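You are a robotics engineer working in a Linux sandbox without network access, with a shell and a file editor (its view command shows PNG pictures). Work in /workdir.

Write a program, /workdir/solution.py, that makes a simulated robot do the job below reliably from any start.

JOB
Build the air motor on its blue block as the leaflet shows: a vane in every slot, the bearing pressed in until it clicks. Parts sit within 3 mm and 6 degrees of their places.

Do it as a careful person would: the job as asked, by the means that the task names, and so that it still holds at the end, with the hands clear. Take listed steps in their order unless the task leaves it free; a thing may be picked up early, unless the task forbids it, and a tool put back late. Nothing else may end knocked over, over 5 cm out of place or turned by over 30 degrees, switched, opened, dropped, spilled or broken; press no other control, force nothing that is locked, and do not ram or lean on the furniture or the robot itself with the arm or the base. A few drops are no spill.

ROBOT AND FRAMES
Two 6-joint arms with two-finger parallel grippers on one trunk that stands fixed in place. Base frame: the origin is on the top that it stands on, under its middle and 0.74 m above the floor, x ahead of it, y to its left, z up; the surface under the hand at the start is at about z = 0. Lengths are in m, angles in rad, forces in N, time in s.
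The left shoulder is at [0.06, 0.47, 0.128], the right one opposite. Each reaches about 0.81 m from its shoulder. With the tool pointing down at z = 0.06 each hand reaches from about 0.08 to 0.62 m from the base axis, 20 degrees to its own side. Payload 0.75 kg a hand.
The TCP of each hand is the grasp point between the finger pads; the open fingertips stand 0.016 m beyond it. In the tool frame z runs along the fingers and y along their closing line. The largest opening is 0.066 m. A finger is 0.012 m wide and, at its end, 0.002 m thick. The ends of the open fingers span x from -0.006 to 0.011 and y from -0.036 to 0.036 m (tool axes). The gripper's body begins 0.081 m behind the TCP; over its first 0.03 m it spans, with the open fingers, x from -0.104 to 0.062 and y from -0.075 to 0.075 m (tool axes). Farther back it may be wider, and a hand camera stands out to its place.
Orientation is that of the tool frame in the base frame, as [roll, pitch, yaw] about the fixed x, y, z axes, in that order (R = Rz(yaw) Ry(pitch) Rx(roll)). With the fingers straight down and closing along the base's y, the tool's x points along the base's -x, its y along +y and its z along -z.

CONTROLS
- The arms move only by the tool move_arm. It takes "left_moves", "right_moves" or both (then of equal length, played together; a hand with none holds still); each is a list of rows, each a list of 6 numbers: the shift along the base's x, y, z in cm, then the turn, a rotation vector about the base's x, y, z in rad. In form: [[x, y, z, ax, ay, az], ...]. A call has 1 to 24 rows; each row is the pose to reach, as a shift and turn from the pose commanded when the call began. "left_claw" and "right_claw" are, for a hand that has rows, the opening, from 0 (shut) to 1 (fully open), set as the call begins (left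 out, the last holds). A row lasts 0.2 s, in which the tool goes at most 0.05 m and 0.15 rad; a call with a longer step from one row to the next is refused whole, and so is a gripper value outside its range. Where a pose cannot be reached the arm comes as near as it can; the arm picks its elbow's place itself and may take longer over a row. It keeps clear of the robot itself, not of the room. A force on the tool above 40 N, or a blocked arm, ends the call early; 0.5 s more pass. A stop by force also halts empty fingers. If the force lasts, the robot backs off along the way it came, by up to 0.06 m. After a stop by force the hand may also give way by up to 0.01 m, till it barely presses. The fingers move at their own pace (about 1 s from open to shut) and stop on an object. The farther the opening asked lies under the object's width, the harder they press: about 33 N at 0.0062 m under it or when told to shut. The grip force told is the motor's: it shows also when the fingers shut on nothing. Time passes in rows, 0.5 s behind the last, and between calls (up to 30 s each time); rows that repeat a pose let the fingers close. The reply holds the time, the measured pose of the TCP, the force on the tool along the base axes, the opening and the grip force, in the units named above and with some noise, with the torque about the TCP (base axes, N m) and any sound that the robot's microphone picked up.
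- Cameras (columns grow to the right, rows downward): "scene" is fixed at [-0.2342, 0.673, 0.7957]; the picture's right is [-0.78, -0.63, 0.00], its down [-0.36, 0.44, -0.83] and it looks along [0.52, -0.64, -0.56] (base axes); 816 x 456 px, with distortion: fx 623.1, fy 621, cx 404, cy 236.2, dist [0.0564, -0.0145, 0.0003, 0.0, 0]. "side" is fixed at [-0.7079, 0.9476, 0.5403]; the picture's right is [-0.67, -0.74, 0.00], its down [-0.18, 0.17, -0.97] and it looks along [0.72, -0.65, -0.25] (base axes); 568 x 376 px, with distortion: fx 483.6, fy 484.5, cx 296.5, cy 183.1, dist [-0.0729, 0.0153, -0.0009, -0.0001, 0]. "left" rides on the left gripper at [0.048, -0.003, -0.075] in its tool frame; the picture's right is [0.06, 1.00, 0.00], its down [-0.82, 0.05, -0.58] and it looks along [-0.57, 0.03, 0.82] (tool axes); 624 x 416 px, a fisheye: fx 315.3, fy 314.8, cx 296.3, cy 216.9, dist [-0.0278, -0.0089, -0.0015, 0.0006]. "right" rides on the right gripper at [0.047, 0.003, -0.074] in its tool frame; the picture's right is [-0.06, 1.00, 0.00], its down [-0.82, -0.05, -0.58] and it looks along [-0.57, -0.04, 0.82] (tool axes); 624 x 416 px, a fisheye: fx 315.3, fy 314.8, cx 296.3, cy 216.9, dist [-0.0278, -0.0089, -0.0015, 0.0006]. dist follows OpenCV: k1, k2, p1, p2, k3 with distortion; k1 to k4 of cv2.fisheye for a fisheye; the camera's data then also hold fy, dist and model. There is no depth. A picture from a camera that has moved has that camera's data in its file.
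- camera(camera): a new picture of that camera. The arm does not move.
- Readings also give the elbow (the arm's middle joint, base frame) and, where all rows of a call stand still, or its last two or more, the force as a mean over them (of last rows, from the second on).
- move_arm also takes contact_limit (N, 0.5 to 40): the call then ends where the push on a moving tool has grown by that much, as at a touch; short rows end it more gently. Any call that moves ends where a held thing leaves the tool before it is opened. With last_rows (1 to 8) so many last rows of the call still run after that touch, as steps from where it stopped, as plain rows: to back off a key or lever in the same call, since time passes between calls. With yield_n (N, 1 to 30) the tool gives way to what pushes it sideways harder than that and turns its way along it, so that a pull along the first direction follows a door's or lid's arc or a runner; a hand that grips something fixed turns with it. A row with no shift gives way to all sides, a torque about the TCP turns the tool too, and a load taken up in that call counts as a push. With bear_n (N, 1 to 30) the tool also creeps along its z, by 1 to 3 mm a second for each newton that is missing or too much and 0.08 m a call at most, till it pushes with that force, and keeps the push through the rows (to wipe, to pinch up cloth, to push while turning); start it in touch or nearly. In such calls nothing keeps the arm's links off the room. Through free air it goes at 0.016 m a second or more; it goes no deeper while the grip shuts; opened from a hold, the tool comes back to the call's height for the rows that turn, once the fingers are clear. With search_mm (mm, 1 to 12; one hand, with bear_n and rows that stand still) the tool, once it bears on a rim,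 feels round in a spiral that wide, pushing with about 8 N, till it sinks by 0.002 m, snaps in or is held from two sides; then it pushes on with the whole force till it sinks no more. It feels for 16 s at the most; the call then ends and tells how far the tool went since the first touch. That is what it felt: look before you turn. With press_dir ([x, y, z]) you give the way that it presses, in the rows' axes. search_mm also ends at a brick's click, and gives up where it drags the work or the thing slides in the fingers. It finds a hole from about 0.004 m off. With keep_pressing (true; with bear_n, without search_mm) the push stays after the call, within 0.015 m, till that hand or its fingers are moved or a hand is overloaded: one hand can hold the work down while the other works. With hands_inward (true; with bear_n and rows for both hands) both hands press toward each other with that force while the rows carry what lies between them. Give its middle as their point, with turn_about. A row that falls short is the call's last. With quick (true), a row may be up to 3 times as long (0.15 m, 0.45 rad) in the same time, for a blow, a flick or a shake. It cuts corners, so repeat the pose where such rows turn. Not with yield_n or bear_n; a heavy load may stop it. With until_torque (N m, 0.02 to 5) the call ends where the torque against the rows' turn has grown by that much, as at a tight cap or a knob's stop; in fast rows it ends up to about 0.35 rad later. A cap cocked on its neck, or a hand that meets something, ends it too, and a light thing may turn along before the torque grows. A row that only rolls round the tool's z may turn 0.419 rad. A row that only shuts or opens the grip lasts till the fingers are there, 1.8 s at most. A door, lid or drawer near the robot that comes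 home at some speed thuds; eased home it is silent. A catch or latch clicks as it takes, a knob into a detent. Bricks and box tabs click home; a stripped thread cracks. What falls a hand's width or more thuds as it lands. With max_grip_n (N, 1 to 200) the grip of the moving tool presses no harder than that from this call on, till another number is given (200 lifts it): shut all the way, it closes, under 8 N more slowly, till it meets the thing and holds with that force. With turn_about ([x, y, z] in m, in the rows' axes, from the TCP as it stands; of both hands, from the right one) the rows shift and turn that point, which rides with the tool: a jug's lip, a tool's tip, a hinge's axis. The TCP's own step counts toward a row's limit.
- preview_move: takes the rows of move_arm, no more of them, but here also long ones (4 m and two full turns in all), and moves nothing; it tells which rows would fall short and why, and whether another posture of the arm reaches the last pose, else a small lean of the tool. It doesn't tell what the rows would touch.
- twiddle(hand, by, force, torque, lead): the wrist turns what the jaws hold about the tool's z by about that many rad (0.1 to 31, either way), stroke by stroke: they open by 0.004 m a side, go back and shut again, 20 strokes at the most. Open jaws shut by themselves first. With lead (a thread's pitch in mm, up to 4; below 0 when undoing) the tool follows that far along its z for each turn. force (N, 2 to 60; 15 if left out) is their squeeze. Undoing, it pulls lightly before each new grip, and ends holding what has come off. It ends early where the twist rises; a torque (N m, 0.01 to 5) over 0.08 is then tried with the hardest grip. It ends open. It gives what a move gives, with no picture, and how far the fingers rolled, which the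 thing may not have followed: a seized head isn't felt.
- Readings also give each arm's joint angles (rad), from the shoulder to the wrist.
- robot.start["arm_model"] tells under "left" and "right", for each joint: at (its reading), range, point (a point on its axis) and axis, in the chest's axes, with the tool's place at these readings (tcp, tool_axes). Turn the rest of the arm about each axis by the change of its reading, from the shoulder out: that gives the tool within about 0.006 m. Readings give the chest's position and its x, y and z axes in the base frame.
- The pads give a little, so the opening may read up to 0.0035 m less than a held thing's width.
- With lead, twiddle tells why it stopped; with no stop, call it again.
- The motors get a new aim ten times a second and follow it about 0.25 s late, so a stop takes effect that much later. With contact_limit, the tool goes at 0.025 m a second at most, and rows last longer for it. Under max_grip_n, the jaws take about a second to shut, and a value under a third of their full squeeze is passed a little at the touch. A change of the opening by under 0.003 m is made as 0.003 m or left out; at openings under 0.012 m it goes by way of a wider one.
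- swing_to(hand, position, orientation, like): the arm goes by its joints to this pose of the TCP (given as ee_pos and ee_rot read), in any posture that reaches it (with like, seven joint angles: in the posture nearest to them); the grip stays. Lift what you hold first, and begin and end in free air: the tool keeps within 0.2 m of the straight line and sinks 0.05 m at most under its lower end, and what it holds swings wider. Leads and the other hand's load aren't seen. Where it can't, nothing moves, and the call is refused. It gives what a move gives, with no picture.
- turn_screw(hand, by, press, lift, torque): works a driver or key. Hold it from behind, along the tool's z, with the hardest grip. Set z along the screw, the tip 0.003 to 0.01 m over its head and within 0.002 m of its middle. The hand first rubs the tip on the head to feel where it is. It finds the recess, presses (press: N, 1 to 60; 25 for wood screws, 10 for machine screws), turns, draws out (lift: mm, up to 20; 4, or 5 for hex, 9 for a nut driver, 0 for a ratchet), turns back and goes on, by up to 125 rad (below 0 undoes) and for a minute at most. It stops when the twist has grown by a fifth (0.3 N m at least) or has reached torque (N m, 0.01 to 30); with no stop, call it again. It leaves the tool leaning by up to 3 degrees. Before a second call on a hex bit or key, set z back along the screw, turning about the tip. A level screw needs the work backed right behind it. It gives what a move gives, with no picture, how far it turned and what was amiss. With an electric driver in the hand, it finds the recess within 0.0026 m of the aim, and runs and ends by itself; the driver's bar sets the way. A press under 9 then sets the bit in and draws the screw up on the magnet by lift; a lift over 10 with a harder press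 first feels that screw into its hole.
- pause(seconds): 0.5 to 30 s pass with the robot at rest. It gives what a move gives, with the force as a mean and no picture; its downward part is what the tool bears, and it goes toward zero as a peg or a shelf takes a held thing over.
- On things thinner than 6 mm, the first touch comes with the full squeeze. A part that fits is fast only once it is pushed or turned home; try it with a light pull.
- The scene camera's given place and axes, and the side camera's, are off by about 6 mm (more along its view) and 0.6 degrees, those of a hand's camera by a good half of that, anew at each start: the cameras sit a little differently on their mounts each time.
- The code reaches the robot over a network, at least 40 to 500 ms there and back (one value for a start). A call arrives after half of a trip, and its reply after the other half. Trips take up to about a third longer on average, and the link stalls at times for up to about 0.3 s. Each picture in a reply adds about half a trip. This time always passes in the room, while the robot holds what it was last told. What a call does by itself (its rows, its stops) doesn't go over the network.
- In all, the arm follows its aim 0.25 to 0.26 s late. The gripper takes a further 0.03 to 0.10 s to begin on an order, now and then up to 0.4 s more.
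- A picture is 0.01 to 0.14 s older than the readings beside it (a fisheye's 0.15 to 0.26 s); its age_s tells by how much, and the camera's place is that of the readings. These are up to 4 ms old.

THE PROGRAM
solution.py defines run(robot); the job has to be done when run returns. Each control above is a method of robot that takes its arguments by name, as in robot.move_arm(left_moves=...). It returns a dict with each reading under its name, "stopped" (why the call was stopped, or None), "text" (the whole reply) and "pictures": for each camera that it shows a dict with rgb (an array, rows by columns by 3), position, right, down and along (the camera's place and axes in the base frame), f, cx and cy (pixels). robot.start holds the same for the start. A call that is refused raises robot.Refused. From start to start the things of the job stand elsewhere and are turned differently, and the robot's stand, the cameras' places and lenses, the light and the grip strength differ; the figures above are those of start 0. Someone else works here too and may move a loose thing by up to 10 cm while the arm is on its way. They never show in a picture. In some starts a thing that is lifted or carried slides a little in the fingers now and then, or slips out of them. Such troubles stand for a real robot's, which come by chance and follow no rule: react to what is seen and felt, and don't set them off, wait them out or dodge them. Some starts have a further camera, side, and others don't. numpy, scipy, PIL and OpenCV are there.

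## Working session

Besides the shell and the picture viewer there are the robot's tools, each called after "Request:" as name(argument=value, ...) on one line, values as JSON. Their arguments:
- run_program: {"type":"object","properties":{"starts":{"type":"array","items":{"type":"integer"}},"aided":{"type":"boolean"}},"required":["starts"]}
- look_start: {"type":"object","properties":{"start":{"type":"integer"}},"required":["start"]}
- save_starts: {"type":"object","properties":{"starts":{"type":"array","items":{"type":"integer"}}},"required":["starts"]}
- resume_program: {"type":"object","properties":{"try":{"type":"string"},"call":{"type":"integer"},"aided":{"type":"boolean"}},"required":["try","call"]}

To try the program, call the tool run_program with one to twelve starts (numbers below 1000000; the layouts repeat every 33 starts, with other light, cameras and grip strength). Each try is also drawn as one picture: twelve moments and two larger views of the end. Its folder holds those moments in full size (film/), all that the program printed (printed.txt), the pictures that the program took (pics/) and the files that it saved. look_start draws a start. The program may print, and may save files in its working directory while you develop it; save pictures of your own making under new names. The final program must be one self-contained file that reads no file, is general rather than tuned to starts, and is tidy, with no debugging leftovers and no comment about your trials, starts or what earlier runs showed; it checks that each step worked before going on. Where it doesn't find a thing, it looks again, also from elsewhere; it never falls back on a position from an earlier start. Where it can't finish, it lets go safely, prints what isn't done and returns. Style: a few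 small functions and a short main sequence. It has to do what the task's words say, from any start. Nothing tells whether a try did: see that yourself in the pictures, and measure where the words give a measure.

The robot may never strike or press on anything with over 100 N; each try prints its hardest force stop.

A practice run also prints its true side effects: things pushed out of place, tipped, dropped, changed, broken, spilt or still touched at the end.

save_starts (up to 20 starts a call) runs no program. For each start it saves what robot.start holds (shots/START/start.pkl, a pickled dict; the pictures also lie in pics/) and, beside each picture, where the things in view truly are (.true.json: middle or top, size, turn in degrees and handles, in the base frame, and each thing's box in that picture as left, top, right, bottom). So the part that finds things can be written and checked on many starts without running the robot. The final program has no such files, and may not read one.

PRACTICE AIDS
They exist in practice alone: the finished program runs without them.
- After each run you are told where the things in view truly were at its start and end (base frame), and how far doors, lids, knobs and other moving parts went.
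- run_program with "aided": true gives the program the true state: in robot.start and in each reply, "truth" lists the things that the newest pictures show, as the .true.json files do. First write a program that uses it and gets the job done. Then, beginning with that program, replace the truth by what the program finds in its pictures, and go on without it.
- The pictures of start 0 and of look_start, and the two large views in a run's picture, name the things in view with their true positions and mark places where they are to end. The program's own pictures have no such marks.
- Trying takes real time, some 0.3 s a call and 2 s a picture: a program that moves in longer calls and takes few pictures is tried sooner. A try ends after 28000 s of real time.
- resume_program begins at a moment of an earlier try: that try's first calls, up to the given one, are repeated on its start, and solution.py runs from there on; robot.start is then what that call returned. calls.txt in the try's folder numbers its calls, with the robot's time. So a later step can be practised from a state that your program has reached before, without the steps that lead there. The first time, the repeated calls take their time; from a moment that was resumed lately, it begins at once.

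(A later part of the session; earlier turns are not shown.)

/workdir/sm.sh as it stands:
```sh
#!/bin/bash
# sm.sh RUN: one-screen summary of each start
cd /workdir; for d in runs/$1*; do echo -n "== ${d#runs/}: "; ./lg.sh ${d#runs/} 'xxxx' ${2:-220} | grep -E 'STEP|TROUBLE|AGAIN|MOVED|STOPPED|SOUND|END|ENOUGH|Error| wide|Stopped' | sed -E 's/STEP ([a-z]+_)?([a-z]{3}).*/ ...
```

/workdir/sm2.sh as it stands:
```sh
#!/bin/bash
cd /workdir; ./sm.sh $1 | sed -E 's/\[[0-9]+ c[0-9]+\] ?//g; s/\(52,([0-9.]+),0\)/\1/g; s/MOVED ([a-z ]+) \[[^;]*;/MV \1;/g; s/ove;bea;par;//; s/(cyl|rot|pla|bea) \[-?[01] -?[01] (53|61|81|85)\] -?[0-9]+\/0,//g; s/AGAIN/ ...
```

```bash
cd /workdir && sed -n 1672,1752p solution.py; ./sm2.sh 093 400; cat t95.py | head -30
```

```text
    rotor.at = rotor.at @ spin(np.angle(-light @ np.exp(6j * bearing_of(ring.T))) / 6)
    rotor.doubt(0.5)
    arm.look(picture, arm.bench.stack)


def turn_rotor(bench, angle):
    """Turns the rotor by its shaft through about the angle, to where the pin stands between two slots."""
    rotor = bench.rotor
    angle -= wrap(yaw_of(rotor.at) + angle, SIXTH)
    arm, grip = take_hold(bench, rotor, rotor.pose @ spin(angle))
    arm.learn(GENTLY)
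    arm.follow([arm.readings_for(rotor.pose @ spin(turn) @ grip) for turn in np.linspace(0, angle, 9)])
    rotor.put(bench.block, rotor.at @ spin(angle), LYING * [0.6, 0.6, 5, 1, 1, 4])
    let_go(arm, rotor)
    find_slots(arm)


def turn_by_slots(bench, steps):
    for _ in range(abs(steps)):
        turn_rotor(bench, np.sign(steps) * SIXTH)


def vane_ends(arm):
    """View by view, how far from the rotor's axis the brown of a vane reaches in each slot; zero if none shows.

    The first view is from where the hand is, and the others are from both sides, as the shaft may hide a slot.
    """
    rotor, radii = arm.bench.rotor, np.arange(0.014, 0.026, 0.0004)
    face = apply(rotor.pose, [0, 0, 0.056])
    aside = apply(spin(bearing_of(face - arm.shoulder)), [0, -0.05, 0])
    for side in (0, 1, -1):
        if not side or look_at(arm, face + side * aside, 0.09, 1.4 * side):
            picture = track(arm, arm.bench.stack)
            frame = inverse(picture.eye) @ rotor.pose
            lines = [apply(frame @ flat(0, 0, slot, 0.0545), np.outer(radii, [1, 0, 0])) for slot in SLOTS]
            brown = picture.sample(picture.rgb, picture.pixels(np.array(lines))) @ [1, -1.2, 0]
            yield np.max(radii * (brown > max(9, 0.5 * brown.max())), 1)


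def next_homes(bench, vane, free):
    """Turns the rotor till a free home is in reach, best the way round that leaves the first vanes near the pin.

    Returns the homes in reach that are farthest from the pin: there a vane may land far out, and is best tucked in early.
    """
    seats = [up(0.029) @ bench.rotor.pose @ home for home in VANE_HOMES]
    costs = np.full(len(seats), np.inf)
    for cost, _, _, k in ways(bench, vane, vane.pose, seats):
        costs[k] = min(costs[k], cost)
    way = 1 if apply(inverse(bench.block.pose), bench.nearest(bench.holder.pose[:3, 3]).shoulder)[0] < 0 else -1
    for steps in way * STEPS_ROUND:
        handy = [k for k in free if np.roll(costs, -2 * steps)[k] < costs.min() + 4]
        if handy:
            turn_by_slots(bench, steps)
            to_pin = {k: (bench.rotor.at @ VANE_HOMES[k])[1, 3] for k in handy}
            return [k for k in handy if to_pin[k] < min(to_pin.values()) + 0.005]
    return free


def farthest_end(ends, bearings, steps):
    """How far the vanes will reach after some sixths of a turn: they creep outwards, but not past the bore's wall."""
    for k in range(1, abs(steps) + 1):
        ends = np.minimum(ends + 0.0009, 0.0235 - 0.003 * np.sin(bearings + np.sign(steps) * k * SIXTH))
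    return ends.max()


def tuck_vanes(bench):
    """Turns a vane that lies far out to where the wall pushes it back; tells how many vanes there are."""
    ends = np.max(list(vane_ends(bench.active)), 0)
    reach = partial(farthest_end, ends, yaw_of(bench.rotor.at) + SLOTS)
    turn_by_slots(bench, min(STEPS_ROUND, key=lambda steps: max(reach(steps) + 0.0003 * abs(steps), 0.0222)))
    return np.count_nonzero(ends)


# ---------------------------------------------------------------- the steps of the leaflet

# A vane goes in leaning outwards, with its foot at the slot's bottom: the fingers then get down past the shaft.
VANE_HOMES = [spin(slot) @ pose((0.0137, 0, 0.011), (0, 0.05, 0)) @ spin(half) for slot in SLOTS for half in (0, np.pi)]


def set_pin(bench):
    """Starts the pin in its tight hole, as far as the grip on it allows; one that stands askew is taken anew."""
== 093_start335: pin;cyl;pin;rot;rot;van;van;van;van;van;van;van;pla;bea;bea;snap;END 639 1848 [pin [0 24 48] 150/0,[13.5,13.9,14.3,14.3,14.6,14.9]];
== 093_start337: pin;A;A;cyl;pin;rot;rot;van;MV vane holder;van;van;van;van;van;van;pla;bea;bea;snap;END 644 1657 [pin [1 24 48] 119/1,[13.9,13.9,14.8,15.0,15.0,15.3]];
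== 093_start338: pin;cyl; A;pin;w;rot;rot;van;van;van;van;van;van;van;pla;bea;bea;snap;END 700 1997 [pin [0 24 48] 149/0,[13.9,13.9,14.1,14.2,14.3,15.0]];
== 093_start339: pin;cyl;pin;rot;rot;van;van;van;van;van;van;van;pla;bea;bea;snap;END 639 1662 [pin [-1 25 48] -123/0,[13.5,13.6,14.1,14.3,14.9,15.5]];
== 093_start340: pin;cyl;A;pin;rot;w;rot;van;van;van;van;van;van;van;pla;bea;bea;snap;END 687 1819 [pin [0 25 48] -125/1,[13.4,14.1,14.3,14.4,14.4,16.0]];
== 093_start341: pin;cyl;pin;w;rot;rot;van;van;A;A;van;van;van;van;van;pla;bea;bea;snap;END 673 1697 [pin [0 25 48] -150/0,[13.9,14.8,15.0,15.0,15.3,16.1]];
== 093_start342: pin;w;cyl; A;pin;rot;w;rot;van;van;van;van;van; A;van;van;pla;bea;bea;snap;END 677 1789 [pin [1 25 48] 148/1,[13.0,14.0,14.1,14.2,14.3,14.4]];
== 093_start343: pin;cyl;pin;rot;rot;van;van;van;van;van;van;van;pla;bea;bea;snap;END 611 1488 [pin [0 25 48] -125/0,[13.0,13.9,14.4,14.4,15.0,15.7]];
== 093_start344: pin;cyl;w;pin;rot;rot;van;MV vane holder;van;van;van;van;van;van;pla;bea;bea;snap;END 709 1723 [pin [0 25 48] 122/0,[13.9,14.0,14.4,15.0,15.3,15.7]];
== 093_start345: pin;cyl; A;!a place is out of reach;!a place is out of reach;pin;rot;rot;van;van;van;van;van; A;van;van;pla;bea;bea;snap;END 771 2159 [pin [0 24 48] -154/1,[14.0,14.4,15.0,15.7,16.6,16.6]];
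== 093_start364: pin;cyl;pin;rot;MV motor rotor;w;!lying rotor cannot be seen;rot;van;van;van;van;van;van;van;pla;bea;bea;snap;END 662 1763 [pin [0 24 48] -121/0,[13.6,13.9,14.1,14.2,15.1,15.2]];
== 093_start369: pin;cyl;w;pin;rot;rot;van;van;van;van;van;van;van;pla;bea;bea;snap;END 660 1794 [pin [0 24 48] 58/0,[13.5,13.6,13.6,14.3,14.3,14.9]];
import glob,re,numpy as np
np.set_printoptions(precision=2,suppress=True,linewidth=180)
R=[];names=[]
for d in sorted(glob.glob('runs/'+__import__('sys').argv[1]+'*')):
    try: L=open(d+'/log.txt').read()
    except: continue
    L=re.sub(r'np.float64\(([^)]*)\)',r'\1',L)
    prev=[]
    for seg in L.split('STEP ')[1:]:
        if not seg.startswith('set_vane'): continue
        m=re.search(r'sunk \[([^\]]*)\] (\S+) (\S+) (\S+)',seg)
        if not m: continue
        rad=lambda l:[float(x) for x in re.findall(r'\(5[123], ([\d.]+), \d+\)',l)]
        t=[l for l in seg[:m.start()].split('\n') if 'rotor yaw' in l]
        if t: prev=rad(t[-1])
        e=[l for l in seg[m.end():].split('\n') if ' ends' in l]
        if not e: continue
        now=rad(e[0]); rest=list(now)
        if len(now)==len(prev)+1:
            from itertools import combinations
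            k=min(range(len(now)),key=lambda k:np.abs(np.array(sorted(now[:k]+now[k+1:]))-sorted(prev)).sum())
            lean=float(re.findall(r'plan vane \S+ \S+ lean (\S+)',seg)[-1])
            lo=re.findall(r'lower vane 29.0 .*true \[([^\]]*)\] tilt (\d+)',seg)
            R.append([now[k],*np.array(m[1].split(),float),abs(np.cos(float(m[2])))*np.sign(np.cos(float(m[2]))),abs(float(m[3])),lean,float(lo[-1][1]) if lo else 0]); names.append(d[5:])
        prev=now
R=np.array(R); np.save('land.npy',R)
print(len(R),'cols r dx dy h tilt yaw half bearing lean truetilt')
for lo,hi in ((0,60),(60,120),(120,181)):
    s=R[(R[:,7]>=lo)&(R[:,7]<hi)]; print(lo,len(s),np.percentile(s[:,0],[5,25,50,75,90,100]))
s=R[R[:,7]>60]
```

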